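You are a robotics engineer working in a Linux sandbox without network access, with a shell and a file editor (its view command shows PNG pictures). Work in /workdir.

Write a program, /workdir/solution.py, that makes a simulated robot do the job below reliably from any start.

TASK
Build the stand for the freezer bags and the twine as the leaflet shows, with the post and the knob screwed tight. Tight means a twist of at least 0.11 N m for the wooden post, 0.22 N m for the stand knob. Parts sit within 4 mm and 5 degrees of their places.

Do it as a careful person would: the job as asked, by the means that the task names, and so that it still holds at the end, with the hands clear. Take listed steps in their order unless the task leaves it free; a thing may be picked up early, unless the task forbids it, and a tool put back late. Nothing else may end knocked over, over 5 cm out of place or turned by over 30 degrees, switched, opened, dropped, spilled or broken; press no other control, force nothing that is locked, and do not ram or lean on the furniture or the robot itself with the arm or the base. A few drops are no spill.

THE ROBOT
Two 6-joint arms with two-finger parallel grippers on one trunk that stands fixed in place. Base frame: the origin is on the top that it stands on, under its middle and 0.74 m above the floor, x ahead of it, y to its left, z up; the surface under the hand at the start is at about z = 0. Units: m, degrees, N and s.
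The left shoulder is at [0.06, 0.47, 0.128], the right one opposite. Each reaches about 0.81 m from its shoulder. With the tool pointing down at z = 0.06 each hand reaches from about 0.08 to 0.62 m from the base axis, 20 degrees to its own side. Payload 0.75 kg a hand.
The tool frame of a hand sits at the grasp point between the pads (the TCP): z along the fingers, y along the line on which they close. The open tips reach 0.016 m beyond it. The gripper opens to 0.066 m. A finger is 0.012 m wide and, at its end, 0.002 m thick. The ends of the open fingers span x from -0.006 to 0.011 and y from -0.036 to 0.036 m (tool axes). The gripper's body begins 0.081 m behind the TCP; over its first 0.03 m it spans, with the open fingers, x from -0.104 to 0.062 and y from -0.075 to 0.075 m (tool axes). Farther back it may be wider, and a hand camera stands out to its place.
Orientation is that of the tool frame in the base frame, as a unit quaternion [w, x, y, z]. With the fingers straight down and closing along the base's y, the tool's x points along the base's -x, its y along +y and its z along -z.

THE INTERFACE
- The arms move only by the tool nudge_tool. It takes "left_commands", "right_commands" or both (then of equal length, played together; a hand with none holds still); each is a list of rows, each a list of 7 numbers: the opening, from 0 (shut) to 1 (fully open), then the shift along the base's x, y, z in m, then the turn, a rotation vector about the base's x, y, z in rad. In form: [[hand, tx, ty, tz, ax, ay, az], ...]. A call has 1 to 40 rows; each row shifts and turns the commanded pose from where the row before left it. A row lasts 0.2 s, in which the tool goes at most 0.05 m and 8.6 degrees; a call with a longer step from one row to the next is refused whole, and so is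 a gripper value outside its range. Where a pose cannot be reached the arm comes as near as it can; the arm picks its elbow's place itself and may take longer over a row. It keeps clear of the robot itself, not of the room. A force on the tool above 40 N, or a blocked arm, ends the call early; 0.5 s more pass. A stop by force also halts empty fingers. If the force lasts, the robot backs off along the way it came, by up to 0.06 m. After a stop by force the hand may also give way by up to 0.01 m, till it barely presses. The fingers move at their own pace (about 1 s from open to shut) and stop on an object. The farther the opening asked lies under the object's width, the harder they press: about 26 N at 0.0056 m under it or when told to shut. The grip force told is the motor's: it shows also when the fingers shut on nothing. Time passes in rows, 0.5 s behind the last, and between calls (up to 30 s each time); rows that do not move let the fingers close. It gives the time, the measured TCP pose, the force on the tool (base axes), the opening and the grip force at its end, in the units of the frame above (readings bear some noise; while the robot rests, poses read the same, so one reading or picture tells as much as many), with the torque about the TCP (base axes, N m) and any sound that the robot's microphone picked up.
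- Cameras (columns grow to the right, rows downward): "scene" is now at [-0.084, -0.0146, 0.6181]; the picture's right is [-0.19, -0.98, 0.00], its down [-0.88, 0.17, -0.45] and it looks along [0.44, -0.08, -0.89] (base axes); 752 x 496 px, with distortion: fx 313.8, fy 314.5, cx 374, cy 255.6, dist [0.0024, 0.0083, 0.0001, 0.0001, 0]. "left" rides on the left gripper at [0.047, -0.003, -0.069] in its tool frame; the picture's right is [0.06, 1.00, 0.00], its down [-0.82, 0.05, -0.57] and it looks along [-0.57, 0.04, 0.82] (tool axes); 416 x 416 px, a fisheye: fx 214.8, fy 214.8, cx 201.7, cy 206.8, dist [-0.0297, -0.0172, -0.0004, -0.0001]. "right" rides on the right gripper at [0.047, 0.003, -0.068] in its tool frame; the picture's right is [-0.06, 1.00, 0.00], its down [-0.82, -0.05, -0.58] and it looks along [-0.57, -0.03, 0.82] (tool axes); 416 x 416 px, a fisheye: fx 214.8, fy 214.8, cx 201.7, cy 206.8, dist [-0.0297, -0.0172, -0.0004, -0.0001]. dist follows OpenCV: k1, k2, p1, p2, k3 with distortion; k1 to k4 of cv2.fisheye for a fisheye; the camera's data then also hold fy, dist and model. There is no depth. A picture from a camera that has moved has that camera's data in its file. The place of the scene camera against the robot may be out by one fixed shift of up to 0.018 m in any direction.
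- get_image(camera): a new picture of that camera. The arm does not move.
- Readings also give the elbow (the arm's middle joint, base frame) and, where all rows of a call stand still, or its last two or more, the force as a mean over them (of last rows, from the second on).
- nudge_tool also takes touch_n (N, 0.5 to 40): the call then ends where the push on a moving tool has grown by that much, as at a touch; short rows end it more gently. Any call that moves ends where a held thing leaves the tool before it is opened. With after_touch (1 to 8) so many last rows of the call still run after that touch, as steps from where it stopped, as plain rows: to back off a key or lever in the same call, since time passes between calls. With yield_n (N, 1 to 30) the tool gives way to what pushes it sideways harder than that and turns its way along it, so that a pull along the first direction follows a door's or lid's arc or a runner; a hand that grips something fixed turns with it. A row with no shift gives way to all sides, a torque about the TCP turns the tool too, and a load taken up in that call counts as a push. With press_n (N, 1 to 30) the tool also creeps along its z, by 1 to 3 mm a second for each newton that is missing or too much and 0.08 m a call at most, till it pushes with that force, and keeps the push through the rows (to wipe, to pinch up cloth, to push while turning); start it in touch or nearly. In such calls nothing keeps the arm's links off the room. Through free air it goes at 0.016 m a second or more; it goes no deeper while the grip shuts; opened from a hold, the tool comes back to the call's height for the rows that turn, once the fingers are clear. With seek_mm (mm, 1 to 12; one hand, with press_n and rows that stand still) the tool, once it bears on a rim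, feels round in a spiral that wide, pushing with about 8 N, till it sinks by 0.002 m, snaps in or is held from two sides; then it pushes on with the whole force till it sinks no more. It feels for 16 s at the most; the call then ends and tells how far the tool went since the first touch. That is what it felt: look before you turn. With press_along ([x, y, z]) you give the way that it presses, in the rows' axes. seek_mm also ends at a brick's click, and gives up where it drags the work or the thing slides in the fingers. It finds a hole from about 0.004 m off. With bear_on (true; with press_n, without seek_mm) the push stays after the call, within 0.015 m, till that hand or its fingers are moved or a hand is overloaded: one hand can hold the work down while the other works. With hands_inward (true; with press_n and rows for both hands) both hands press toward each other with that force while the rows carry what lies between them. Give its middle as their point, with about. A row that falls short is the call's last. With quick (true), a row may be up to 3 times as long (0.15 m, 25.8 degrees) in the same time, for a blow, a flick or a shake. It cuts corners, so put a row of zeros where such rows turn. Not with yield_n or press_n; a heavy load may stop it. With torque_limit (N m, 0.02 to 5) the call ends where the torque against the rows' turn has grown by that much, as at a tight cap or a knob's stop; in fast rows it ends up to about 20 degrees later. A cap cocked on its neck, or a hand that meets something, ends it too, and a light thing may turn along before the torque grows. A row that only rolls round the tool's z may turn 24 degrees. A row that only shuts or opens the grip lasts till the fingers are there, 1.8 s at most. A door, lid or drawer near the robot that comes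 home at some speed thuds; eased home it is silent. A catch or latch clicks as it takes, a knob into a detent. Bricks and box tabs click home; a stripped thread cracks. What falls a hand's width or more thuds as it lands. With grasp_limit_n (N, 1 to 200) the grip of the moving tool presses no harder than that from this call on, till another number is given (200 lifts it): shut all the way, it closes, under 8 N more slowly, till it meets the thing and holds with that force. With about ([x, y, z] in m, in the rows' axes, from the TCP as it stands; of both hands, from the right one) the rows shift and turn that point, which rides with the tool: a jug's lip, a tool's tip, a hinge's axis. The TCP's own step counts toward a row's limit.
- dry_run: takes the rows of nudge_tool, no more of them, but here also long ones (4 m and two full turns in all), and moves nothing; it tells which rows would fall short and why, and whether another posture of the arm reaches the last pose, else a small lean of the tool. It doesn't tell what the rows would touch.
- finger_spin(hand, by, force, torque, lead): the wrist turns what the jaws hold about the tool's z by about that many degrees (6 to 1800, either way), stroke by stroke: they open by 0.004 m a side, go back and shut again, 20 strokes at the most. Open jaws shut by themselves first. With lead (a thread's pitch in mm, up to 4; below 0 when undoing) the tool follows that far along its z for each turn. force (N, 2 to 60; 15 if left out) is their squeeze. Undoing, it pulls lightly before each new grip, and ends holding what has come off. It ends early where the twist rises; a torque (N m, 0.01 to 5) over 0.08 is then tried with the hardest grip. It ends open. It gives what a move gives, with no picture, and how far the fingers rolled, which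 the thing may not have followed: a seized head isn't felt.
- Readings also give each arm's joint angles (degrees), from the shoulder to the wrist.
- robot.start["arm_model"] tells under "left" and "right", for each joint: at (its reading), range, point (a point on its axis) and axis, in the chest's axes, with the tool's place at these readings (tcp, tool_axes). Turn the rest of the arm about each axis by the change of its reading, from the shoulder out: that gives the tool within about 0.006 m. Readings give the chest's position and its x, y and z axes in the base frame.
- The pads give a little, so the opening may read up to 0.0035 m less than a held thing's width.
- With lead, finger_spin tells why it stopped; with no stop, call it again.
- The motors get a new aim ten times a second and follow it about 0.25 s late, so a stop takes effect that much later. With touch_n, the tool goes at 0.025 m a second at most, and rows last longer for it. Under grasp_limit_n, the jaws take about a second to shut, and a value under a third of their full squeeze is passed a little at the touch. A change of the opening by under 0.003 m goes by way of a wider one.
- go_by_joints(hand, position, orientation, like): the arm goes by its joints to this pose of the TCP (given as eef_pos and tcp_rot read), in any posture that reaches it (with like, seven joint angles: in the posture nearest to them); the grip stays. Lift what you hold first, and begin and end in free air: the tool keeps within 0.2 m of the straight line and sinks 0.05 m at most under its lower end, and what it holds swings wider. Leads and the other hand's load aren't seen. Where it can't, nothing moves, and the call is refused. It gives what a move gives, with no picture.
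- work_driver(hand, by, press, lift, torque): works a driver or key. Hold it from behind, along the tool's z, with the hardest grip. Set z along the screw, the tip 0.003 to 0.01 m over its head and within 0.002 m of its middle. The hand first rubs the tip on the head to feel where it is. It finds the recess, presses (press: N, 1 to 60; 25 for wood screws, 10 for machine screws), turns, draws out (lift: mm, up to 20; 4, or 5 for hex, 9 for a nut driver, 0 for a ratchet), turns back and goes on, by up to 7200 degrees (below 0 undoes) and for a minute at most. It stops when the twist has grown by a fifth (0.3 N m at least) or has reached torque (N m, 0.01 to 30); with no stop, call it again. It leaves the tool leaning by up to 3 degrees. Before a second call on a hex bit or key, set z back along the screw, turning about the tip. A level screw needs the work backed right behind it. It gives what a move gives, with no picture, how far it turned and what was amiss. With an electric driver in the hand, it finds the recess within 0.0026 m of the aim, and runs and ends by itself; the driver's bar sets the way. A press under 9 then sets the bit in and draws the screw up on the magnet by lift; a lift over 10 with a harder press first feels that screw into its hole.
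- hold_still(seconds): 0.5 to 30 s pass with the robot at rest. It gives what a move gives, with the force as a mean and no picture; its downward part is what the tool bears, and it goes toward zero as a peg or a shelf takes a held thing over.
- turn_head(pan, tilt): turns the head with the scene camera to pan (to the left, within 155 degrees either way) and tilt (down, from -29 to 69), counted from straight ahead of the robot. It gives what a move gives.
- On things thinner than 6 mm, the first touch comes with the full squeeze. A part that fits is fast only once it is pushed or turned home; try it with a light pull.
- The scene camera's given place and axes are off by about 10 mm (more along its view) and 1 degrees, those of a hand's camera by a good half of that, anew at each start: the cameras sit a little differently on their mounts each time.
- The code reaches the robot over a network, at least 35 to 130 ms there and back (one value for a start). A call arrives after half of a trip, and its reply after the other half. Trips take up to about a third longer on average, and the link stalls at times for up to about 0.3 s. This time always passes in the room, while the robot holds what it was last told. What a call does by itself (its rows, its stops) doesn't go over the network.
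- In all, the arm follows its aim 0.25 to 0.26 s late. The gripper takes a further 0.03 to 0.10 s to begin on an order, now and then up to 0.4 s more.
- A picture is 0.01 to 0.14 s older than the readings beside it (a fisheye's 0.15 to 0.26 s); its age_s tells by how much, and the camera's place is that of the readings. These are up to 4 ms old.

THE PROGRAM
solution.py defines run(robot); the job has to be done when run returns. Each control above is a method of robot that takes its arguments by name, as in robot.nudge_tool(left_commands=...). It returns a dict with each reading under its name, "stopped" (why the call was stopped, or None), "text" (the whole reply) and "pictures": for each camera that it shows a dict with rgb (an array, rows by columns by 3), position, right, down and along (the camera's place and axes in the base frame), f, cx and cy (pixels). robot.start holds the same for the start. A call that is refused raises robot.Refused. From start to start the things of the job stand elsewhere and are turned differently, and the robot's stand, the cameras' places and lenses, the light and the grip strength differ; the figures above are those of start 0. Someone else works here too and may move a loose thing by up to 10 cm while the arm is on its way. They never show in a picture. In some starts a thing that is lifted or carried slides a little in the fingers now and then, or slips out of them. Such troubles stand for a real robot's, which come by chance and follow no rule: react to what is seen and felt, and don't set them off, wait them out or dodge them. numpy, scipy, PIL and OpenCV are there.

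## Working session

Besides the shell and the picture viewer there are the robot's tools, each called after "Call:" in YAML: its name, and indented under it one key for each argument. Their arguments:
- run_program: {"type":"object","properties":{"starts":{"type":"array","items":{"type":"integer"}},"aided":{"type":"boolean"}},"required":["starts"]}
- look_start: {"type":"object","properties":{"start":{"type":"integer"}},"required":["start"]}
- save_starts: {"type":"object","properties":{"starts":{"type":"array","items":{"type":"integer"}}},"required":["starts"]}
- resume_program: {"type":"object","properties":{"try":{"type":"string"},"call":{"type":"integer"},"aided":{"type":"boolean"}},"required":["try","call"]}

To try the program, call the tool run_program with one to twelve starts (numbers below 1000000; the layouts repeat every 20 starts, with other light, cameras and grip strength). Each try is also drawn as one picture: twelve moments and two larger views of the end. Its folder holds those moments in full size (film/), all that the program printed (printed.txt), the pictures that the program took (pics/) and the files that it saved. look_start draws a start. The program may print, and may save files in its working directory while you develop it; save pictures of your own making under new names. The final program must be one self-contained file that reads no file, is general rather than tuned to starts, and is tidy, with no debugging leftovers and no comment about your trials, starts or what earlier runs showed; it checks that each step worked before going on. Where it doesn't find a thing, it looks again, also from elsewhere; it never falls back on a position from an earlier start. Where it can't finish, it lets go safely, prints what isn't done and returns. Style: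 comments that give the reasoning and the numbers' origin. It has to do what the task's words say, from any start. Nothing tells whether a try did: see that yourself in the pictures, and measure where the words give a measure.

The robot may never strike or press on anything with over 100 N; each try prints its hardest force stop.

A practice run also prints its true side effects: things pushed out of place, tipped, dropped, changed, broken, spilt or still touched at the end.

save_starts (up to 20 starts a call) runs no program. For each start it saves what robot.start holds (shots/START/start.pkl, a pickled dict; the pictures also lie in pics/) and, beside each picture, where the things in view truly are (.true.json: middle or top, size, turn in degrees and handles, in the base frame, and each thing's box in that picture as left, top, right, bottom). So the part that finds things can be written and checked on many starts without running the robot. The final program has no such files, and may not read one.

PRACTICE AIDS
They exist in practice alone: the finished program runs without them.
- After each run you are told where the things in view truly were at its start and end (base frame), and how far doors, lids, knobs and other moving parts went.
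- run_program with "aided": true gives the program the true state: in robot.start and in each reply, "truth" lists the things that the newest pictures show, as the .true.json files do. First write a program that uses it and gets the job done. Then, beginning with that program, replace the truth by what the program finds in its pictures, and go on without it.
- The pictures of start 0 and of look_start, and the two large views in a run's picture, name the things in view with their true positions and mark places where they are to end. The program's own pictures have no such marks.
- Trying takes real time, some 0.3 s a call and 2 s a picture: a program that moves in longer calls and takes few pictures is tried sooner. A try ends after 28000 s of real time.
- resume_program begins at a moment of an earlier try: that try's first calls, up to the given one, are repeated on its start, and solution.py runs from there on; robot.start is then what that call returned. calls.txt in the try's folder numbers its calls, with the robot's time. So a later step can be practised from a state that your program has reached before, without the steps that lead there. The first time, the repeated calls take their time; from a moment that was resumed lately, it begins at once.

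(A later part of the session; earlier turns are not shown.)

Call:
run_program:
  starts: [1001,1002,1003,1004,1005,1006,1007,1008,1009,1010]

```text
start 1001: the program ran to its end; ended at 1324 s after 1055 calls; force stops 0; side effects: none; picture: runs/062_start1001/film.png
truly, at the start (base frame, m): marble base middle [0.386, -0.028, 0.02], turned -138.0 degrees; pointed rod middle [0.395, 0.341, 0.093], turned -78.0 degrees; pointed rod middle [0.406, 0.288, 0.093], turned -78.0 degrees; freezer bag roll middle [0.423, -0.258, 0.069], turned -129.0 degrees; twine spool middle [0.22, -0.242, 0.05], turned 8.0 degrees; wooden yoke middle [0.337, -0.272, 0.021], turned -89.0 degrees; wooden post middle [0.418, 0.229, 0.085], turned 102.0 degrees; stand knob middle [0.216, 0.055, 0.012], turned -177.0 degrees; post tray middle [0.367, 0.276, 0.017], turned -78.0 degrees; refill tray middle [0.387, -0.271, 0.01], turned -89.0 degrees; bag stand leaflet middle [0.628, 0.029, 0.133], turned -89.0 degrees
truly, at the end (base frame, m): marble base middle [0.294, -0.031, 0.02], turned -156.0 degrees; pointed rod middle [0.352, -0.005, 0.095], turned -126.0 degrees; pointed rod middle [0.235, -0.057, 0.095], turned -171.0 degrees; freezer bag roll middle [0.235, -0.059, 0.091], turned -106.0 degrees; twine spool middle [0.353, -0.004, 0.076], turned 3.0 degrees; wooden yoke middle [0.295, -0.031, 0.171], turned -156.0 degrees; wooden post middle [0.294, -0.031, 0.107], turned -10.0 degrees; stand knob middle [0.294, -0.031, 0.188], turned -11.0 degrees; post tray middle [0.367, 0.276, 0.017], turned -78.0 degrees; refill tray middle [0.387, -0.271, 0.01], turned -89.0 degrees; blue dish cloth middle [0.29, -0.748, 0.019], its own corners [[0.385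, -0.808, 0.004], [0.338, -0.716, 0.002], [0.253, -0.657, 0.001], [0.249, -0.858, 0.002]], 26% lying open
Trying again, since the twine spool is not where it was
The stand is built.

start 1002: the program ran to its end; ended at 1209 s after 953 calls; force stops 0; side effects: none; picture: runs/062_start1002/film.png
truly, at the start (base frame, m): marble base middle [0.189, -0.057, 0.02], turned 39.0 degrees; pointed rod middle [0.462, 0.344, 0.093], turned -99.0 degrees; pointed rod middle [0.453, 0.29, 0.093], turned -99.0 degrees; freezer bag roll middle [0.509, -0.338, 0.065], turned -100.0 degrees; twine spool middle [0.457, -0.165, 0.05], turned -24.0 degrees; wooden yoke middle [0.305, -0.295, 0.021], turned -90.0 degrees; wooden post middle [0.443, 0.231, 0.085], turned 81.0 degrees; stand knob middle [0.477, 0.087, 0.012], turned -170.0 degrees; post tray middle [0.413, 0.293, 0.017], turned -99.0 degrees; refill tray middle [0.355, -0.295, 0.01], turned -90.0 degrees; bag stand leaflet middle [0.644, 0.006, 0.133], turned -88.0 degrees
truly, at the end (base frame, m): marble base middle [0.184, -0.056, 0.02], turned 28.0 degrees; pointed rod middle [0.241, -0.026, 0.095], turned -157.0 degrees; pointed rod middle [0.128, -0.087, 0.095], turned -160.0 degrees; freezer bag roll middle [0.24, -0.026, 0.091], turned -62.0 degrees; twine spool middle [0.129, -0.087, 0.076], turned 5.0 degrees; wooden yoke middle [0.185, -0.057, 0.171], turned -152.0 degrees; wooden post middle [0.184, -0.056, 0.107], turned -51.0 degrees; stand knob middle [0.184, -0.056, 0.188], turned 0.0 degrees; refill tray middle [0.355, -0.295, 0.01], turned -90.0 degrees; post tray middle [0.413, 0.293, 0.017], turned -99.0 degrees; blue dish cloth middle [0.29, -0.748, 0.019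], its own corners [[0.385, -0.809, 0.004], [0.338, -0.717, 0.002], [0.253, -0.657, 0.001], [0.248, -0.858, 0.002]], 26% lying open
Trying again, since the knob is not where it was
Trying again, since the knob does not show on the stand
The stand is built.

start 1003: the program ran to its end; ended at 1075 s after 908 calls; force stops 0; side effects: none; picture: runs/062_start1003/film.png
truly, at the start (base frame, m): marble base middle [0.267, 0.013, 0.02], turned -67.0 degrees; pointed rod middle [0.338, 0.4, 0.093], turned -76.0 degrees; pointed rod middle [0.352, 0.347, 0.093], turned -76.0 degrees; freezer bag roll middle [0.418, -0.075, 0.065], turned -156.0 degrees; twine spool middle [0.109, -0.29, 0.05], turned -11.0 degrees; wooden yoke middle [0.284, -0.284, 0.021], turned -93.0 degrees; wooden post middle [0.366, 0.289, 0.085], turned 104.0 degrees; stand knob middle [0.425, 0.104, 0.012], turned 61.0 degrees; post tray middle [0.314, 0.334, 0.017], turned -76.0 degrees; bag stand leaflet middle [0.575, 0.018, 0.133], turned -89.0 degrees; refill tray middle [0.334, -0.286, 0.01], turned -93.0 degrees
truly, at the end (base frame, m): marble base middle [0.267, 0.013, 0.02], turned -68.0 degrees; pointed rod middle [0.242, 0.072, 0.095], turned -127.0 degrees; pointed rod middle [0.291, -0.046, 0.095], turned -158.0 degrees; freezer bag roll middle [0.242, 0.073, 0.091], turned -161.0 degrees; twine spool middle [0.291, -0.046, 0.076], turned -138.0 degrees; wooden yoke middle [0.266, 0.012, 0.171], turned 112.0 degrees; wooden post middle [0.267, 0.013, 0.107], turned 81.0 degrees; stand knob middle [0.267, 0.013, 0.188], turned 23.0 degrees; post tray middle [0.314, 0.334, 0.017], turned -76.0 degrees; refill tray middle [0.334, -0.286, 0.01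], turned -93.0 degrees; blue dish cloth middle [0.24, -0.698, 0.019], its own corners [[0.335, -0.759, 0.004], [0.288, -0.667, 0.002], [0.203, -0.607, 0.001], [0.198, -0.808, 0.002]], 26% lying open
The stand is built.

start 1004: the program ran to its end; ended at 1144 s after 955 calls; force stops 0; side effects: none; picture: runs/062_start1004/film.png
truly, at the start (base frame, m): marble base middle [0.297, -0.087, 0.02], turned -92.0 degrees; pointed rod middle [0.335, 0.308, 0.093], turned -80.0 degrees; pointed rod middle [0.345, 0.255, 0.093], turned -80.0 degrees; freezer bag roll middle [0.178, 0.046, 0.065], turned -14.0 degrees; twine spool middle [0.404, -0.219, 0.05], turned -145.0 degrees; wooden yoke middle [0.256, -0.387, 0.021], turned -95.0 degrees; wooden post middle [0.355, 0.196, 0.085], turned 100.0 degrees; stand knob middle [0.44, -0.097, 0.012], turned -145.0 degrees; post tray middle [0.306, 0.244, 0.017], turned -80.0 degrees; bag stand leaflet middle [0.591, -0.034, 0.133], turned -92.0 degrees; refill tray middle [0.306, -0.391, 0.01], turned -95.0 degrees
truly, at the end (base frame, m): marble base middle [0.272, -0.045, 0.02], turned -87.0 degrees; pointed rod middle [0.269, 0.019, 0.095], turned -125.0 degrees; pointed rod middle [0.275, -0.109, 0.095], turned -126.0 degrees; freezer bag roll middle [0.27, 0.019, 0.091], turned -12.0 degrees; twine spool middle [0.275, -0.109, 0.076], turned -125.0 degrees; wooden yoke middle [0.271, -0.046, 0.171], turned -87.0 degrees; wooden post middle [0.272, -0.045, 0.107], turned 77.0 degrees; stand knob middle [0.272, -0.045, 0.188], turned 164.0 degrees; refill tray middle [0.306, -0.391, 0.01], turned -95.0 degrees; post tray middle [0.306, 0.244, 0.017], turned -80.0 degrees
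The stand is built.

start 1005: the program ran to its end; ended at 1161 s after 971 calls; force stops 0; side effects: none; picture: runs/062_start1005/film.png
truly, at the start (base frame, m): marble base middle [0.341, -0.044, 0.02], turned -143.0 degrees; pointed rod middle [0.376, 0.25, 0.093], turned -98.0 degrees; pointed rod middle [0.369, 0.197, 0.093], turned -98.0 degrees; freezer bag roll middle [0.184, -0.376, 0.065], turned 141.0 degrees; twine spool middle [0.379, -0.205, 0.05], turned 31.0 degrees; wooden yoke middle [0.285, -0.398, 0.021], turned -81.0 degrees; wooden post middle [0.361, 0.137, 0.085], turned 82.0 degrees; stand knob middle [0.294, 0.136, 0.016], turned 127.0 degrees; post tray middle [0.329, 0.198, 0.017], turned -98.0 degrees; bag stand leaflet middle [0.585, -0.095, 0.133], turned -87.0 degrees; refill tray middle [0.334, -0.39, 0.01], turned -81.0 degrees
truly, at the end (base frame, m): marble base middle [0.341, -0.044, 0.02], turned -143.0 degrees; pointed rod middle [0.392, -0.006, 0.095], turned -107.0 degrees; pointed rod middle [0.29, -0.082, 0.095], turned -152.0 degrees; freezer bag roll middle [0.289, -0.083, 0.091], turned 43.0 degrees; twine spool middle [0.392, -0.005, 0.076], turned 21.0 degrees; wooden yoke middle [0.342, -0.043, 0.171], turned 36.0 degrees; wooden post middle [0.341, -0.044, 0.107], turned 0.0 degrees; stand knob middle [0.341, -0.044, 0.188], turned -158.0 degrees; refill tray middle [0.334, -0.39, 0.01], turned -81.0 degrees; post tray middle [0.329, 0.198, 0.017], turned -98.0 degrees
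The stand is built.

start 1006: the program ran to its end; ended at 1094 s after 916 calls; force stops 0; side effects: none; picture: runs/062_start1006/film.png
truly, at the start (base frame, m): marble base middle [0.169, 0.029, 0.02], turned 75.0 degrees; pointed rod middle [0.236, 0.328, 0.093], turned -95.0 degrees; pointed rod middle [0.231, 0.274, 0.093], turned -95.0 degrees; freezer bag roll middle [-0.073, -0.171, 0.065], turned -53.0 degrees; twine spool middle [0.237, -0.26, 0.054], turned -8.0 degrees; wooden yoke middle [0.138, -0.236, 0.021], turned -93.0 degrees; wooden post middle [0.225, 0.215, 0.085], turned 85.0 degrees; stand knob middle [0.369, 0.447, 0.012], turned 179.0 degrees; bag stand leaflet middle [0.422, -0.019, 0.133], turned -86.0 degrees; post tray middle [0.191, 0.274, 0.017], turned -95.0 degrees; refill tray middle [0.188, -0.239, 0.01], turned -93.0 degrees
truly, at the end (base frame, m): marble base middle [0.169, 0.03, 0.02], turned 73.0 degrees; pointed rod middle [0.187, 0.091, 0.095], turned -128.0 degrees; pointed rod middle [0.15, -0.032, 0.095], turned -141.0 degrees; freezer bag roll middle [0.188, 0.092, 0.091], turned -49.0 degrees; twine spool middle [0.15, -0.03, 0.076], turned 20.0 degrees; wooden yoke middle [0.169, 0.029, 0.171], turned -107.0 degrees; wooden post middle [0.169, 0.03, 0.107], turned 77.0 degrees; stand knob middle [0.169, 0.03, 0.188], turned 86.0 degrees; post tray middle [0.191, 0.274, 0.017], turned -95.0 degrees; refill tray middle [0.188, -0.239, 0.01], turned -93.0 degrees; blue dish cloth middle [0.09, -0.698, 0.019], its own corners [[0.185, -0.759, 0.004], [0.138, -0.667, 0.002], [0.053, -0.607, 0.001], [0.048, -0.808, 0.002]], 26% lying open
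The stand is built.

start 1007: the program ran to its end; ended at 1077 s after 915 calls; force stops 0; side effects: none; picture: runs/062_start1007/film.png
truly, at the start (base frame, m): marble base middle [0.277, 0.049, 0.02], turned -174.0 degrees; pointed rod middle [0.295, 0.313, 0.093], turned -90.0 degrees; pointed rod middle [0.295, 0.259, 0.093], turned -90.0 degrees; freezer bag roll middle [0.234, -0.074, 0.065], turned 22.0 degrees; twine spool middle [0.392, -0.375, 0.05], turned 43.0 degrees; wooden yoke middle [0.198, -0.273, 0.021], turned -91.0 degrees; wooden post middle [0.295, 0.199, 0.085], turned 90.0 degrees; stand knob middle [0.389, 0.364, 0.012], turned -20.0 degrees; post tray middle [0.255, 0.255, 0.017], turned -90.0 degrees; bag stand leaflet middle [0.531, -0.101, 0.133], turned -89.0 degrees; refill tray middle [0.248, -0.273, 0.01], turned -91.0 degrees
truly, at the end (base frame, m): marble base middle [0.277, 0.049, 0.02], turned -174.0 degrees; pointed rod middle [0.34, 0.056, 0.095], turned -99.0 degrees; pointed rod middle [0.213, 0.043, 0.095], turned -70.0 degrees; freezer bag roll middle [0.341, 0.058, 0.091], turned -27.0 degrees; twine spool middle [0.213, 0.043, 0.076], turned -165.0 degrees; wooden yoke middle [0.276, 0.048, 0.171], turned 6.0 degrees; wooden post middle [0.277, 0.049, 0.107], turned 111.0 degrees; stand knob middle [0.277, 0.049, 0.188], turned -129.0 degrees; post tray middle [0.255, 0.255, 0.017], turned -90.0 degrees; refill tray middle [0.248, -0.273, 0.01], turned -91.0 degrees; blue dish cloth middle [0.19, -0.748, 0.019], its own corners [[0.285, -0.809, 0.004], [0.238, -0.716, 0.002], [0.153, -0.657, 0.001], [0.149, -0.858, 0.002]], 26% lying open
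Trying again, since the bag roll does not sit right
The stand is built.

start 1008: the program ran to its end; ended at 1148 s after 937 calls; force stops 0; side effects: none; picture: runs/062_start1008/film.png
truly, at the start (base frame, m): marble base middle [0.201, 0.042, 0.02], turned -59.0 degrees; pointed rod middle [0.345, 0.363, 0.093], turned -90.0 degrees; pointed rod middle [0.345, 0.309, 0.093], turned -90.0 degrees; freezer bag roll middle [0.356, -0.381, 0.065], turned -29.0 degrees; twine spool middle [0.419, -0.066, 0.05], turned -98.0 degrees; wooden yoke middle [0.273, -0.234, 0.021], turned -86.0 degrees; wooden post middle [0.345, 0.249, 0.085], turned 90.0 degrees; stand knob middle [0.442, 0.276, 0.012], turned -13.0 degrees; post tray middle [0.305, 0.305, 0.017], turned -90.0 degrees; refill tray middle [0.323, -0.231, 0.01], turned -86.0 degrees; bag stand leaflet middle [0.594, -0.007, 0.133], turned -91.0 degrees
truly, at the end (base frame, m): marble base middle [0.202, 0.043, 0.02], turned -60.0 degrees; pointed rod middle [0.17, 0.098, 0.095], turned -150.0 degrees; pointed rod middle [0.234, -0.013, 0.095], turned -136.0 degrees; freezer bag roll middle [0.234, -0.013, 0.091], turned 31.0 degrees; twine spool middle [0.168, 0.1, 0.076], turned -98.0 degrees; wooden yoke middle [0.202, 0.043, 0.171], turned 119.0 degrees; wooden post middle [0.202, 0.043, 0.107], turned 74.0 degrees; stand knob middle [0.202, 0.043, 0.188], turned -73.0 degrees; post tray middle [0.305, 0.305, 0.017], turned -90.0 degrees; refill tray middle [0.323, -0.231, 0.01], turned -86.0 degrees; blue dish cloth middle [0.24, -0.698, 0.019], its own corners [[0.335, -0.759, 0.004], [0.288, -0.666, 0.002], [0.203, -0.607, 0.001], [0.199, -0.808, 0.002]],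 26% lying open
The stand is built.

start 1009: the program ran to its end; ended at 1208 s after 982 calls; force stops 0; side effects: none; picture: runs/062_start1009/film.png
truly, at the start (base frame, m): marble base middle [0.291, -0.061, 0.02], turned -93.0 degrees; pointed rod middle [0.398, 0.277, 0.093], turned -116.0 degrees; pointed rod middle [0.374, 0.229, 0.093], turned -116.0 degrees; freezer bag roll middle [0.437, -0.485, 0.065], turned 118.0 degrees; twine spool middle [0.392, -0.161, 0.05], turned 4.0 degrees; wooden yoke middle [0.271, -0.366, 0.021], turned -90.0 degrees; wooden post middle [0.348, 0.175, 0.085], turned 64.0 degrees; stand knob middle [0.196, -0.024, 0.012], turned -81.0 degrees; post tray middle [0.337, 0.243, 0.017], turned -116.0 degrees; bag stand leaflet middle [0.567, -0.132, 0.133], turned -94.0 degrees; refill tray middle [0.321, -0.366, 0.01], turned -90.0 degrees
truly, at the end (base frame, m): marble base middle [0.28, -0.034, 0.02], turned -88.0 degrees; pointed rod middle [0.278, 0.029, 0.095], turned -144.0 degrees; pointed rod middle [0.283, -0.098, 0.095], turned -174.0 degrees; freezer bag roll middle [0.283, -0.099, 0.091], turned -179.0 degrees; twine spool middle [0.28, 0.031, 0.076], turned -41.0 degrees; wooden yoke middle [0.28, -0.035, 0.171], turned -88.0 degrees; wooden post middle [0.28, -0.034, 0.107], turned -25.0 degrees; stand knob middle [0.28, -0.034, 0.188], turned 88.0 degrees; refill tray middle [0.321, -0.366, 0.01], turned -90.0 degrees; post tray middle [0.337, 0.243, 0.017], turned -116.0 degrees; bag stand leaflet middle [0.567, -0.132, 0.133], turned -94.0 degrees
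Trying again, since the twine spool does not sit right
The stand is built.

start 1010: the program ran to its end; ended at 1114 s after 954 calls; force stops 0; side effects: none; picture: runs/062_start1010/film.png
truly, at the start (base frame, m): marble base middle [0.164, 0.023, 0.02], turned 80.0 degrees; pointed rod middle [0.392, 0.382, 0.093], turned -85.0 degrees; pointed rod middle [0.397, 0.328, 0.093], turned -85.0 degrees; freezer bag roll middle [0.178, -0.16, 0.065], turned -168.0 degrees; twine spool middle [0.282, -0.438, 0.05], turned -81.0 degrees; wooden yoke middle [0.255, -0.245, 0.021], turned -90.0 degrees; wooden post middle [0.402, 0.268, 0.085], turned 95.0 degrees; stand knob middle [0.201, 0.293, 0.012], turned -87.0 degrees; post tray middle [0.357, 0.32, 0.017], turned -85.0 degrees; bag stand leaflet middle [0.548, -0.029, 0.133], turned -99.0 degrees; refill tray middle [0.305, -0.245, 0.01], turned -90.0 degrees
truly, at the end (base frame, m): marble base middle [0.163, 0.023, 0.02], turned 80.0 degrees; pointed rod middle [0.175, 0.086, 0.095], turned -140.0 degrees; pointed rod middle [0.152, -0.04, 0.095], turned -109.0 degrees; freezer bag roll middle [0.174, 0.087, 0.091], turned -162.0 degrees; twine spool middle [0.152, -0.04, 0.076], turned -121.0 degrees; wooden yoke middle [0.163, 0.022, 0.171], turned -101.0 degrees; wooden post middle [0.163, 0.023, 0.107], turned 85.0 degrees; stand knob middle [0.163, 0.023, 0.188], turned -58.0 degrees; post tray middle [0.357, 0.32, 0.017], turned -85.0 degrees; refill tray middle [0.305, -0.245, 0.01], turned -90.0 degrees; blue dish cloth middle [0.24, -0.698, 0.019], its own corners [[0.335, -0.759, 0.004], [0.288, -0.667, 0.002], [0.203, -0.607, 0.001], [0.198, -0.808, 0.002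]], 26% lying open
The stand is built.
```

```bash
cd /workdir && md5sum solution.py final_v1.py && wc -l solution.py && ls runs/062_start1002 && cat runs/062_start1002/printed.txt | tail -20 && tail -60 runs/062_start1002/calls.txt | cut -c1-170
```

```text
6760bf2ee236af1570307e56f60b1a5c  solution.py
6760bf2ee236af1570307e56f60b1a5c  final_v1.py
2143 solution.py
calls.txt
film
film.png
pics
printed.txt
solution.py
Trying again, since the knob is not where it was
Trying again, since the knob does not show on the stand
The stand is built.
894 1139.6 s get_image
895 1145.3 s hold_still
896 1145.4 s get_image
897 1150.5 s nudge_tool
898 1151.6 s hold_still
899 1151.7 s get_image
900 1156.3 s nudge_tool
901 1157.4 s hold_still
902 1157.5 s get_image
903 1158.9 s nudge_tool
904 1159.8 s nudge_tool
905 1160.6 s nudge_tool
906 1161.8 s nudge_tool
907 1162.6 s nudge_tool
908 1163.6 s nudge_tool
909 1164.5 s nudge_tool
910 1165.5 s nudge_tool
911 1167.3 s nudge_tool
912 1168.1 s nudge_tool
913 1168.9 s nudge_tool
914 1169.9 s nudge_tool
915 1170.9 s nudge_tool
916 1172.0 s nudge_tool
917 1172.8 s nudge_tool
918 1173.8 s nudge_tool
919 1174.8 s nudge_tool
920 1175.6 s nudge_tool
921 1176.6 s nudge_tool
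922 1177.6 s nudge_tool
923 1178.4 s nudge_tool
924 1179.4 s nudge_tool
925 1180.2 s nudge_tool
926 1181.3 s nudge_tool
927 1182.3 s nudge_tool
928 1183.1 s nudge_tool
929 1184.1 s nudge_tool
930 1184.9 s nudge_tool
931 1185.7 s nudge_tool
932 1186.5 s nudge_tool
933 1187.3 s nudge_tool
934 1188.2 s nudge_tool
935 1189.0 s nudge_tool
936 1189.8 s nudge_tool
937 1190.6 s nudge_tool
938 1191.4 s nudge_tool
939 1192.2 s nudge_tool
940 1193.0 s nudge_tool
941 1193.8 s nudge_tool
942 1194.7 s nudge_tool
943 1196.3 s nudge_tool
944 1197.3 s nudge_tool
945 1198.1 s nudge_tool
946 1198.9 s nudge_tool
947 1199.8 s nudge_tool
948 1200.9 s nudge_tool
949 1201.9 s nudge_tool
950 1203.0 s hold_still
951 1203.1 s get_image
952 1208.4 s nudge_tool
953 1209.2 s go_by_joints
```

View /workdir/runs/062_start1002/film.png

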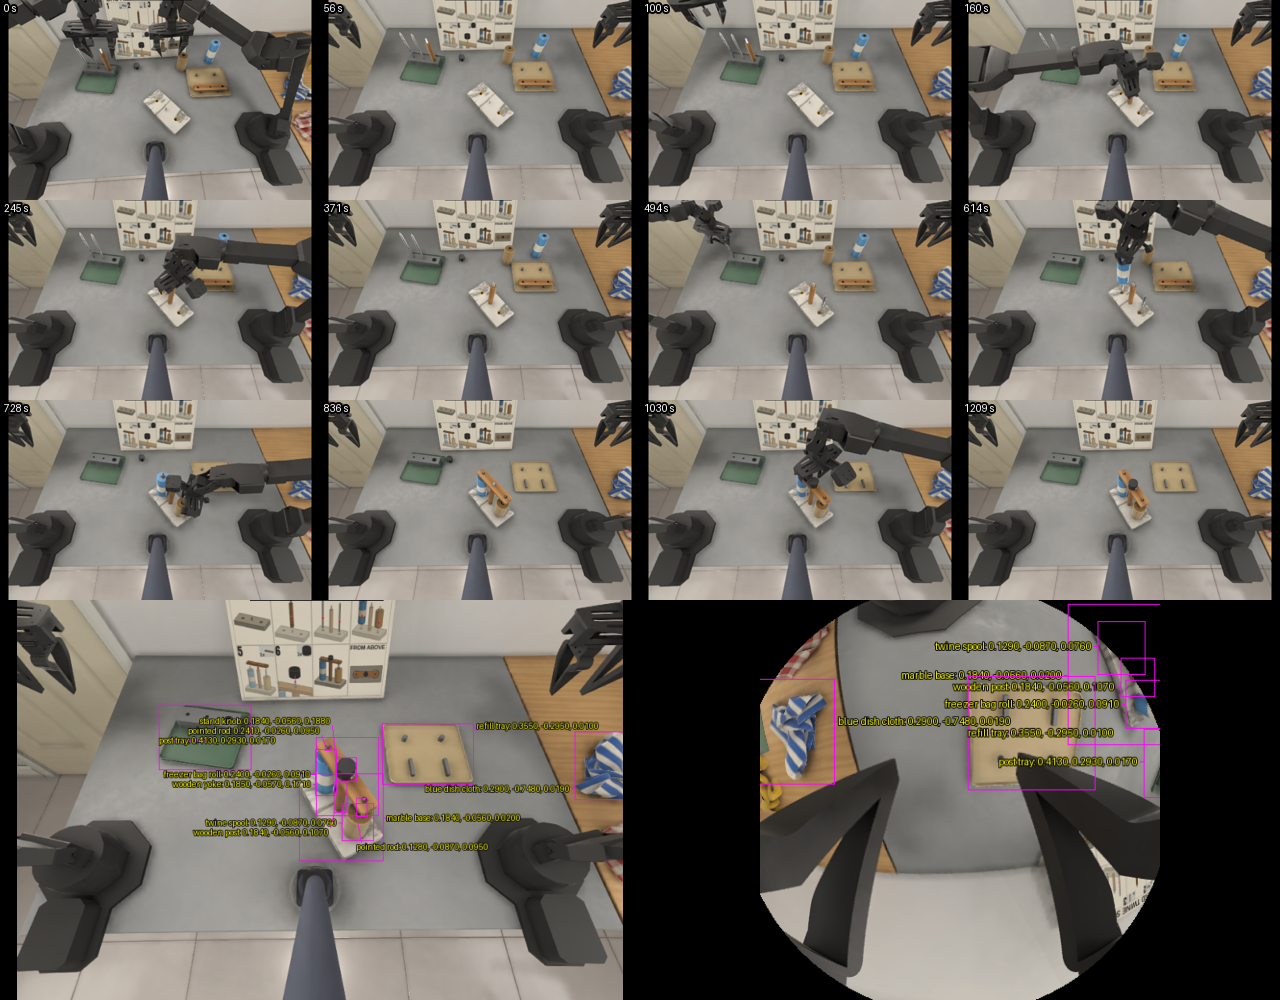

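```bash
cd /workdir && ls runs/062_start1002/pics | grep png | tail -40 | tr '\n' ' '; echo; grep -v nudge_tool runs/062_start1002/calls.txt | awk '$2>830' | grep -v hold_still | tr '\n' ';'; echo; cat pm.py | head -30
```

```text
581_right.png 595_right.png 601_right.png 605_right.png 628_right.png 645_right.png 650_scene.png 654_right.png 662_right.png 676_right.png 679_right.png 685_right.png 699_right.png 708_right.png 713_scene.png 717_left.png 721_scene.png 723_left.png 726_left.png 729_left.png 732_left.png 736_left.png 746_left.png 760_left.png 764_left.png 775_left.png 786_left.png 795_left.png 801_right.png 833_right.png 848_right.png 864_right.png 880_right.png 896_right.png 911_right.png 938_right.png 948_scene.png 950_right.png 953_right.png 956_right.png 
670 835.3 s go_by_joints;672 836.5 s get_image;674 843.5 s get_image;677 849.8 s get_image;680 852.3 s get_image;683 854.7 s get_image;687 872.5 s get_image;696 880.9 s get_image;710 893.8 s get_image;714 901.2 s get_image;725 913.4 s get_image;736 924.1 s get_image;744 932.1 s get_image;746 939.4 s go_by_joints;750 948.7 s get_image;781 984.9 s get_image;796 1006.1 s get_image;812 1028.7 s get_image;827 1050.4 s get_image;843 1073.3 s get_image;857 1093.9 s get_image;884 1125.2 s get_image;892 1138.4 s go_by_joints;894 1139.6 s get_image;896 1145.4 s get_image;899 1151.7 s get_image;902 1157.5 s get_image;951 1203.1 s get_image;953 1209.2 s go_by_joints;
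# pm.py RUN scale cols name... : montage of a run's own pictures -> v/a.png
import sys,cv2,numpy as np,glob
r,s,c=sys.argv[1],float(sys.argv[2]),int(sys.argv[3]); I=[]
for n in sys.argv[4:]:
    f=glob.glob(f'runs/{r}/pics/{n}_*.png')[0]; a=cv2.imread(f); a=cv2.resize(a,None,fx=s*416/a.shape[0],fy=s*416/a.shape[0]); w=a.shape[0]; o=(a.shape[1]-w)//2; a=a[:,o:o+w].copy()
    cv2.putText(a,f.split('/')[-1][:-4],(3,14),0,.5,(0,255,255),1); I.append(a)
while len(I)%c: I.append(0*I[0])
cv2.imwrite('v/a.png',np.vstack([np.hstack(I[i:i+c]) for i in range(0,len(I),c)]))
```

```bash
cd /workdir && ls src && grep -n "^def \|^class \|    def " solution.py | sed -n '1,220p' | awk -F'[:(]' '{printf "%s:%s; ", $1, $2}' | sed 's/    def //g; s/def //g'
```

```text
10_geometry.py
20_camera.py
30_shapes.py
35_hand.py
40_find.py
50_robot.py
60_plan.py
70_skills.py
80_job.py
28:first; 32:norm; 36:unit; 41:rot; 45:rotvec; 49:swing; 55:heading; 59:pose; 66:spin; 72:apply; 78:shifted; 82:turned; 87:moved; 92:gap; 98:grid; 117:chain; 127:forward; 131:joints; 142:aimed; 150:sample; 159:class View; 162:__init__; 179:soft; 185:likeness; 199:streaks; 206:eye; 209:pixels; 212:project; 229:rays; 241:shows; 244:cover; 250:trace; 258:edges; 287:line; 293:arc; 299:placed; 307:in_sight; 318:doubt; 324:class Fit; 331:__init__; 366:merit; 371:edge_merit; 382:search; 401:triangulate; 417:solid; 422:class Round; 428:__init__; 435:distance; 440:outline; 465:balls; 473:class Slab; 476:__init__; 480:distance; 484:sides; 490:outline; 502:balls; 508:class Tray; 513:distance; 518:outline; 523:class Balls; 526:__init__; 529:distance; 535:class Thing; 538:__init__; 542:foot; 545:distance; 549:class Group; 552:__init__; 555:distance; 558:outline; 624:class Fingers; 640:__init__; 643:both; 647:outline; 651:hide; 660:find_mount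; 684:class Trouble; 688:class Item; 694:__init__; 701:forget; 705:lost; 710:credit; 714:upright; 719:class Seat; 726:__init__; 730:entry; 735:class Part; 738:__init__; 754:either_end; 760:along_axis; 764:class World; 767:__init__; 801:things; 804:crowding; 808:distance; 812:has_room; 816:racked; 823:in_rack; 827:unjamming; 838:ground; 849:surfaced; 856:goal; 860:over_seat; 864:attach; 871:class Finder; 874:__init__; 878:tint; 891:check; 900:candidates; 916:edginess; 926:sweep; 944:find; 963:class Link; 966:__init__; 969:call; 978:picture; 984:class Arm; 990:__init__; 1001:read; 1006:angles; 1010:width; 1014:twist; 1019:tool; 1022:frames; 1025:motors; 1029:bearing; 1032:balls; 1042:sensitivity; 1048:look; 1054:play; 1068:anchor; 1074:slack; 1084:drive; 1092:swing_to; 1096:creep; 1102:relax; 1106:settle; 1116:glide; 1138:roll_to; 1143:jaws; 1149:class Head; 1154:__init__; 1161:tool; 1164:sensitivity; 1168:look; 1181:class Bearings; 1186:__init__; 1192:sight; 1242:grasps; 1260:squeezed; 1267:rise_over; 1273:rise_out; 1278:strain; 1288:class Planner; 1291:__init__; 1294:room; 1300:blocked; 1305:costs; 1322:handle; 1334:seating; 1347:parking; 1359:route; 1367:    clear; 1407:top_merit; 1419:point_merit; 1430:runs; 1444:pointedness; 1460:handiest; 1466:class Worker; 1469:__init__; 1477:rise; 1484:leave; 1489:travel; 1498:wake; 1511:withdraw; 1516:look_out; 1526:calibrate; 1539:sight; 1548:spot; 1557:holds; 1561:see_load; 1585:see_point; 1592:see_foot; 1614:reach; 1623:locate; 1636:prise; 1651:take; 1676:let_go; 1684:set_down; 1695:aim; 1702:showing; 1710:approach; 1732:line_up; 1751:lower; 1759:height_left; 1766:seat; 1790:lookout; 1803:examine; 1832:measure; 1842:inspect; 1854:screw_pose; 1859:draw_base; 1890:screw; 1920:turn; 1949:class Job; 1952:__init__; 1958:views; 1966:find_stand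; 1976:survey; 1996:prepare; 2007:draw_near; 2023:choose_sides; 2033:plan; 2048:fetch; 2062:nearest; 2065:alone; 2072:fit; 2075:    sits; 2087:tighten; 2093:add; 
```

```bash
cd /workdir && sed -n '1790,1948p' solution.py; sed -n '2060,2143p' solution.py
```

```text
    def lookout(self, view, part, asides=np.zeros((1, 3))):
        """Tool poses, the asides apart, from which a part shows well, and the stand if it is on that."""
        arm, middle = self.arm, apply(part.pose, part.middle)
        draws = self.random.uniform([-0.7, -0.2, -2, 0, 0.09], [0.7, 0.8, 2, 0.05, 0.19], (100, 5))
        tools = np.array([pose(middle + asides, aimed(arm.bearing(middle) + turn, lean, roll)) @ pose([-x, 0, -z])
                          for turn, lean, roll, x, z in draws])
        costs = self.planner.costs(tools, 0.01, arm.width).mean(1) + 20 * draws[:, 4]
        costs[self.planner.room(arm.motors(tools), arm.width).min((1, 2)) < 0.025] = np.inf
        for k in np.flatnonzero(costs < np.inf):
            for thing in [part, self.world.stand][:1 + part.on_stand]:
                costs[k] += 600 / (min(self.showing(view, tool, thing) for tool in tools[k]) + 1)
        return handiest(tools, costs)

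    def examine(self, part):
        """Finds from three places how a part rests that may have fallen: it can lean on things, either end up."""
        arm, views = self.arm, []
        arm.jaws(FULL_OPENING)
        for tool in self.lookout(arm.look(), part, arc(0 * Z, 0.03, 3)[:, 0]):
            self.travel(tool)
            views.append(arm.look())
        guesses = [part.pose]
        if part.shape in (ROLL, SPOOL, KNOB):
            # From afar these stout ones look much the same on any side.
            turns = [0 * X, *arc(0 * Z, 90 * DEG, 4, half=90 * DEG)[:, 0]]
            guesses += [pose(apply(part.pose, part.middle), rot(turn)) @ pose(-part.middle) for turn in turns]
        # The scene camera places it to about 12 mm, but less well along its length. The rack holds it plumb.
        shifts, screens = 0.012 + 0.12 * part.middle, self.world.things(part)
        turns = 0.5 * DEG if self.world.in_rack(part) else 10 * DEG
        fits = max((triangulate(2 * views, part.shape, T, doubt(shifts, turns, T[:3, :3]), screens)[3:]
                    for guess in guesses for T in part.either_end(guess)),
                   key=lambda fits: sum(2 * fit.count - fit.visible for fit in fits))
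        # The part itself gets 0.7 and more, a chance likeness up to 0.55.
        if np.mean([fit.support for fit in fits]) < 0.62:
            raise part.lost()
        part.pose, part.fallen = self.world.surfaced(part, fits[-1].pose, views[-1].eye), True
        if part.shape is ROD:
            # One that stands has not turned over, and one that the hand has laid down is as it was left.
            known = Z if part.upright(part.pose) else part.left_pointing
            part.pose = max(part.either_end(part.pose),
                            key=lambda T: T[:3, 2] @ known + np.mean([pointedness(view, T) for view in views]))
        part.on_stand = self.world.over_seat(part)

    def measure(self, view, part, least=0.5):
        """How far a part on the stand is from its seat, in the base's frame; None if the view doesn't tell."""
        part.pose = self.world.goal(part)
        if norm(part.foot - view.eye) > 0.35 or not self.sight(view):
            return None
        part.pose = self.world.goal(part)
        if not self.spot(view, part, [part.seat.play, part.seat.play, 0.002], 0.3 * DEG, least):
            return None
        return apply(inv(self.world.stand.pose @ part.seat.pose) @ part.pose, part.middle) - part.middle

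    def inspect(self, part):
        """The same, from where the hand is or else from up to three other places; infinite if it isn't there."""
        for others in (3, 2, 1, 0):
            view = self.arm.look()
            # Print behind an empty seat gets a support of up to 0.57, and a poor fit misleads by 2 mm.
            if (offset := self.measure(view, part, 0.7)) is not None:
                return offset
            if others:
                self.travel(self.lookout(view, part)[0])
        self.sight(view, needed=True)
        return np.full(3, np.inf)

    def screw_pose(self, part, T):
        """The tool upright on a part's axis, at the start of a stroke."""
        hold = apply(T, Z * max(part.holds[0], FINGERTIP + 0.006))
        return pose(hold, aimed(self.arm.bearing(hold), 0, -STROKE))

    def draw_base(self, shift):
        """Slides the base along the table by its stud. At 1.4 kg it is too heavy to lift."""
        arm, stand = self.arm, self.world.stand
        goal = stand.foot + shift
        # The fingertips stay 4 mm over the marble.
        axes = [aimed(arm.bearing(goal), lean, 0) for lean in (0, 0.2, 0.4)]
        tools = pose(stand.foot + Z * (BASE_TOP + 0.008), axes) @ pose(-Z * (FINGERTIP - 0.004))
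        grasp = inv(stand.pose) @ handiest(tools, self.planner.costs(tools, 0.04, 0.03))
        arm.jaws(0.03)
        self.travel(shifted(stand.pose @ grasp, Z * 0.04))
        self.sight(arm.look(), needed=True)
        self.way_out = arm.tool[2, 3]
        arm.glide(stand.pose @ grasp)
        arm.settle(stand.pose @ grasp)
        arm.jaws(0)
        if not self.holds(0.008):
            raise Trouble("the fingers missed the base's stud")
        offset = stand.foot - arm.tool[:3, 3]
        # The soft arm has to be led by some 30 mm before the base follows.
        for _ in range(int((norm(shift) + 0.05) / 0.008)):
            left = (goal - offset - arm.tool[:3, 3]) * FLAT
            if left @ unit(shift) < 0.004:
                break
            arm.play([shifted(arm.command, share * unit(left)) for share in (0.004, 0.008)])
        arm.relax()
        stand.pose = shifted(stand.pose, (arm.tool[:3, 3] + offset - stand.foot) * FLAT)
        arm.jaws(0.03)
        self.way_out += 0.03
        self.leave()
        self.sight(arm.look(), needed=True)

    def screw(self, part):
        """Screws a part down, stroke by stroke, till it is tight.

        The stand tips under a few newtons at this height, so the hand is centred by eye for
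        each stroke, and lifts off the part while it rolls back."""
        arm, goal, twists = self.arm, self.world.goal(part), []
        tool = self.screw_pose(part, goal)
        arm.jaws(part.opening)
        self.travel(shifted(tool, Z * rise_over(part, goal, tool)))
        self.way_out = arm.tool[2, 3]
        for _ in range(int(part.seat.thread / PITCH * np.pi / STROKE) + 4):
            if self.measure(arm.look(), part) is None:
                raise Trouble(f"the {part.name} does not show on the stand")
            tool = self.screw_pose(part, part.pose)
            self.reach(tool, part)
            arm.settle(tool, within=0.0005)
            arm.relax()
            arm.jaws(0)
            if not self.holds(part.shape.width):
                raise Trouble(f"the fingers missed the {part.name}")
            tight = self.turn(part.seat, twists)
            if twists:
                arm.relax()
            arm.jaws(part.opening)
            if tight:
                return self.leave()
            self.rise(0.012)
            arm.roll_to(-STROKE)
        raise Trouble(f"the {part.name} does not get tight")

    def turn(self, seat, twists):
        """One stroke; True if the part is tight. twists gathers the readings since it has come home.

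        From there the twist rises over 20 degrees to a firm stop. The post, too, is taken to that
        stop, or else the knob would turn it on and carry the yoke round. So the wrist goes on till
        it reads 0.5 N m, or has turned twice that far with the pads slipping. Its friction adds
        about a quarter and 0.03 N m to a reading."""
        arm = self.arm
        angle = joints(arm.side, arm.command)[5]
        while angle < STROKE - DEG:
            free = 2 * np.pi * (seat.thread / PITCH - 0.8)  # the last turn goes in steps
            step = min(4 * DEG if twists else max(free, 12 * DEG), STROKE - angle)
            angle += step
            arm.roll_to(angle, 12 * DEG)
            seat.thread = max(seat.thread - PITCH * step / (2 * np.pi), 0)
            if arm.twist > 0.1:
                twists.append(arm.twist)
                if max(twists) > (0.5 if len(twists) < 12 else 1.25 * seat.torque + 0.03):
                    return True
            elif len(twists) == 1:
                twists.clear()  # a lone high reading was noise
        return False


# ---------------------------------------------------------------- the job

ATTEMPTS = 8  # at each step; a knob that has fallen on its head alone takes three


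        raise Trouble(f"no hand can get hold of the {part.name}")

    def nearest(self, item):
        return min(self.workers, key=lambda worker: norm(item.foot - SHOULDERS[worker.arm.side]))

    def alone(self, worker):
        """Gets the other arm out of a worker's way."""
        for other in self.workers:
            if other is not worker:
                other.withdraw()
        return worker

    def fit(self, part):
        """Puts a part in its place. One that seemed amiss gets a second look before it is taken off again."""

        def sits(worker):
            # 4 mm are allowed, and a view is good to about 1.2 mm across and twice that in height.
            return norm((worker.inspect(part) - Z * part.seat.thread) * [1, 1, 0.5]) < 0.0028

        self.survey(part)
        if part.on_stand and sits(self.nearest(part)):
            return
        worker = next((worker for worker in self.workers if worker.arm.load is part), None) or self.fetch(part)
        worker.seat()
        if not sits(worker):
            raise Trouble(f"the {part.name} does not sit right")

    def tighten(self, part):
        worker = self.alone(self.nearest(part))
        worker.screw(part)
        if norm(worker.inspect(part)) > 0.0035:
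            raise Trouble(f"the {part.name} is not right down")

    def add(self, part):
        self.fit(part)
        if part.seat.torque:
            self.tighten(part)
        self.world.attach(part)

    def attempt(self, step, *arguments):
        """Does a step, and starts it over after a trouble. Every second time, a held part is set down first."""
        for count in range(1, ATTEMPTS + 1):
            try:
                self.recover(empty_handed=count % 2 == 1)
                return step(*arguments)
            except Trouble as trouble:
                if count == ATTEMPTS:
                    raise
                print("Trying again, since", trouble)

    def recover(self, empty_handed):
        """Brings both hands up into free air, shut on nothing but a part that they carry."""
        for worker in self.workers:
            arm = worker.arm
            if arm.load and not worker.holds(arm.load.shape.width):
                arm.load = None
            if not arm.load and arm.opening == 0:
                arm.jaws(min(arm.width + 0.014, FULL_OPENING))
            worker.leave()
            if arm.load and empty_handed:
                worker.set_down()

    def build(self):
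        for worker in self.workers:
            self.attempt(worker.wake)
        self.attempt(self.prepare)
        self.attempt(self.draw_near)
        for part in self.world.parts:
            self.attempt(self.add, part)

    def stand_back(self):
        for worker in self.workers:
            worker.withdraw()


def run(robot):
    job = Job(robot)
    for stage in (job.build, lambda: job.attempt(job.stand_back)):
        try:
            stage()
        except Trouble as trouble:
            print("Given up, since", trouble)
    missing = [part.name for part in job.world.parts if part in job.world.items]
    print("Not fitted: " + ", ".join(missing) if missing else "The stand is built.")
```

```bash
cd /workdir && python pm.py 062_start1002 0.8 4 775 786 795 801 833 848 864 880 896 911 938 948 950 953 956 && ls runs/062_start1002/pics | grep png | sort -n | tail -5
```

```text
948_scene.png
950_right.png
953_right.png
956_right.png
1006_right.png
```

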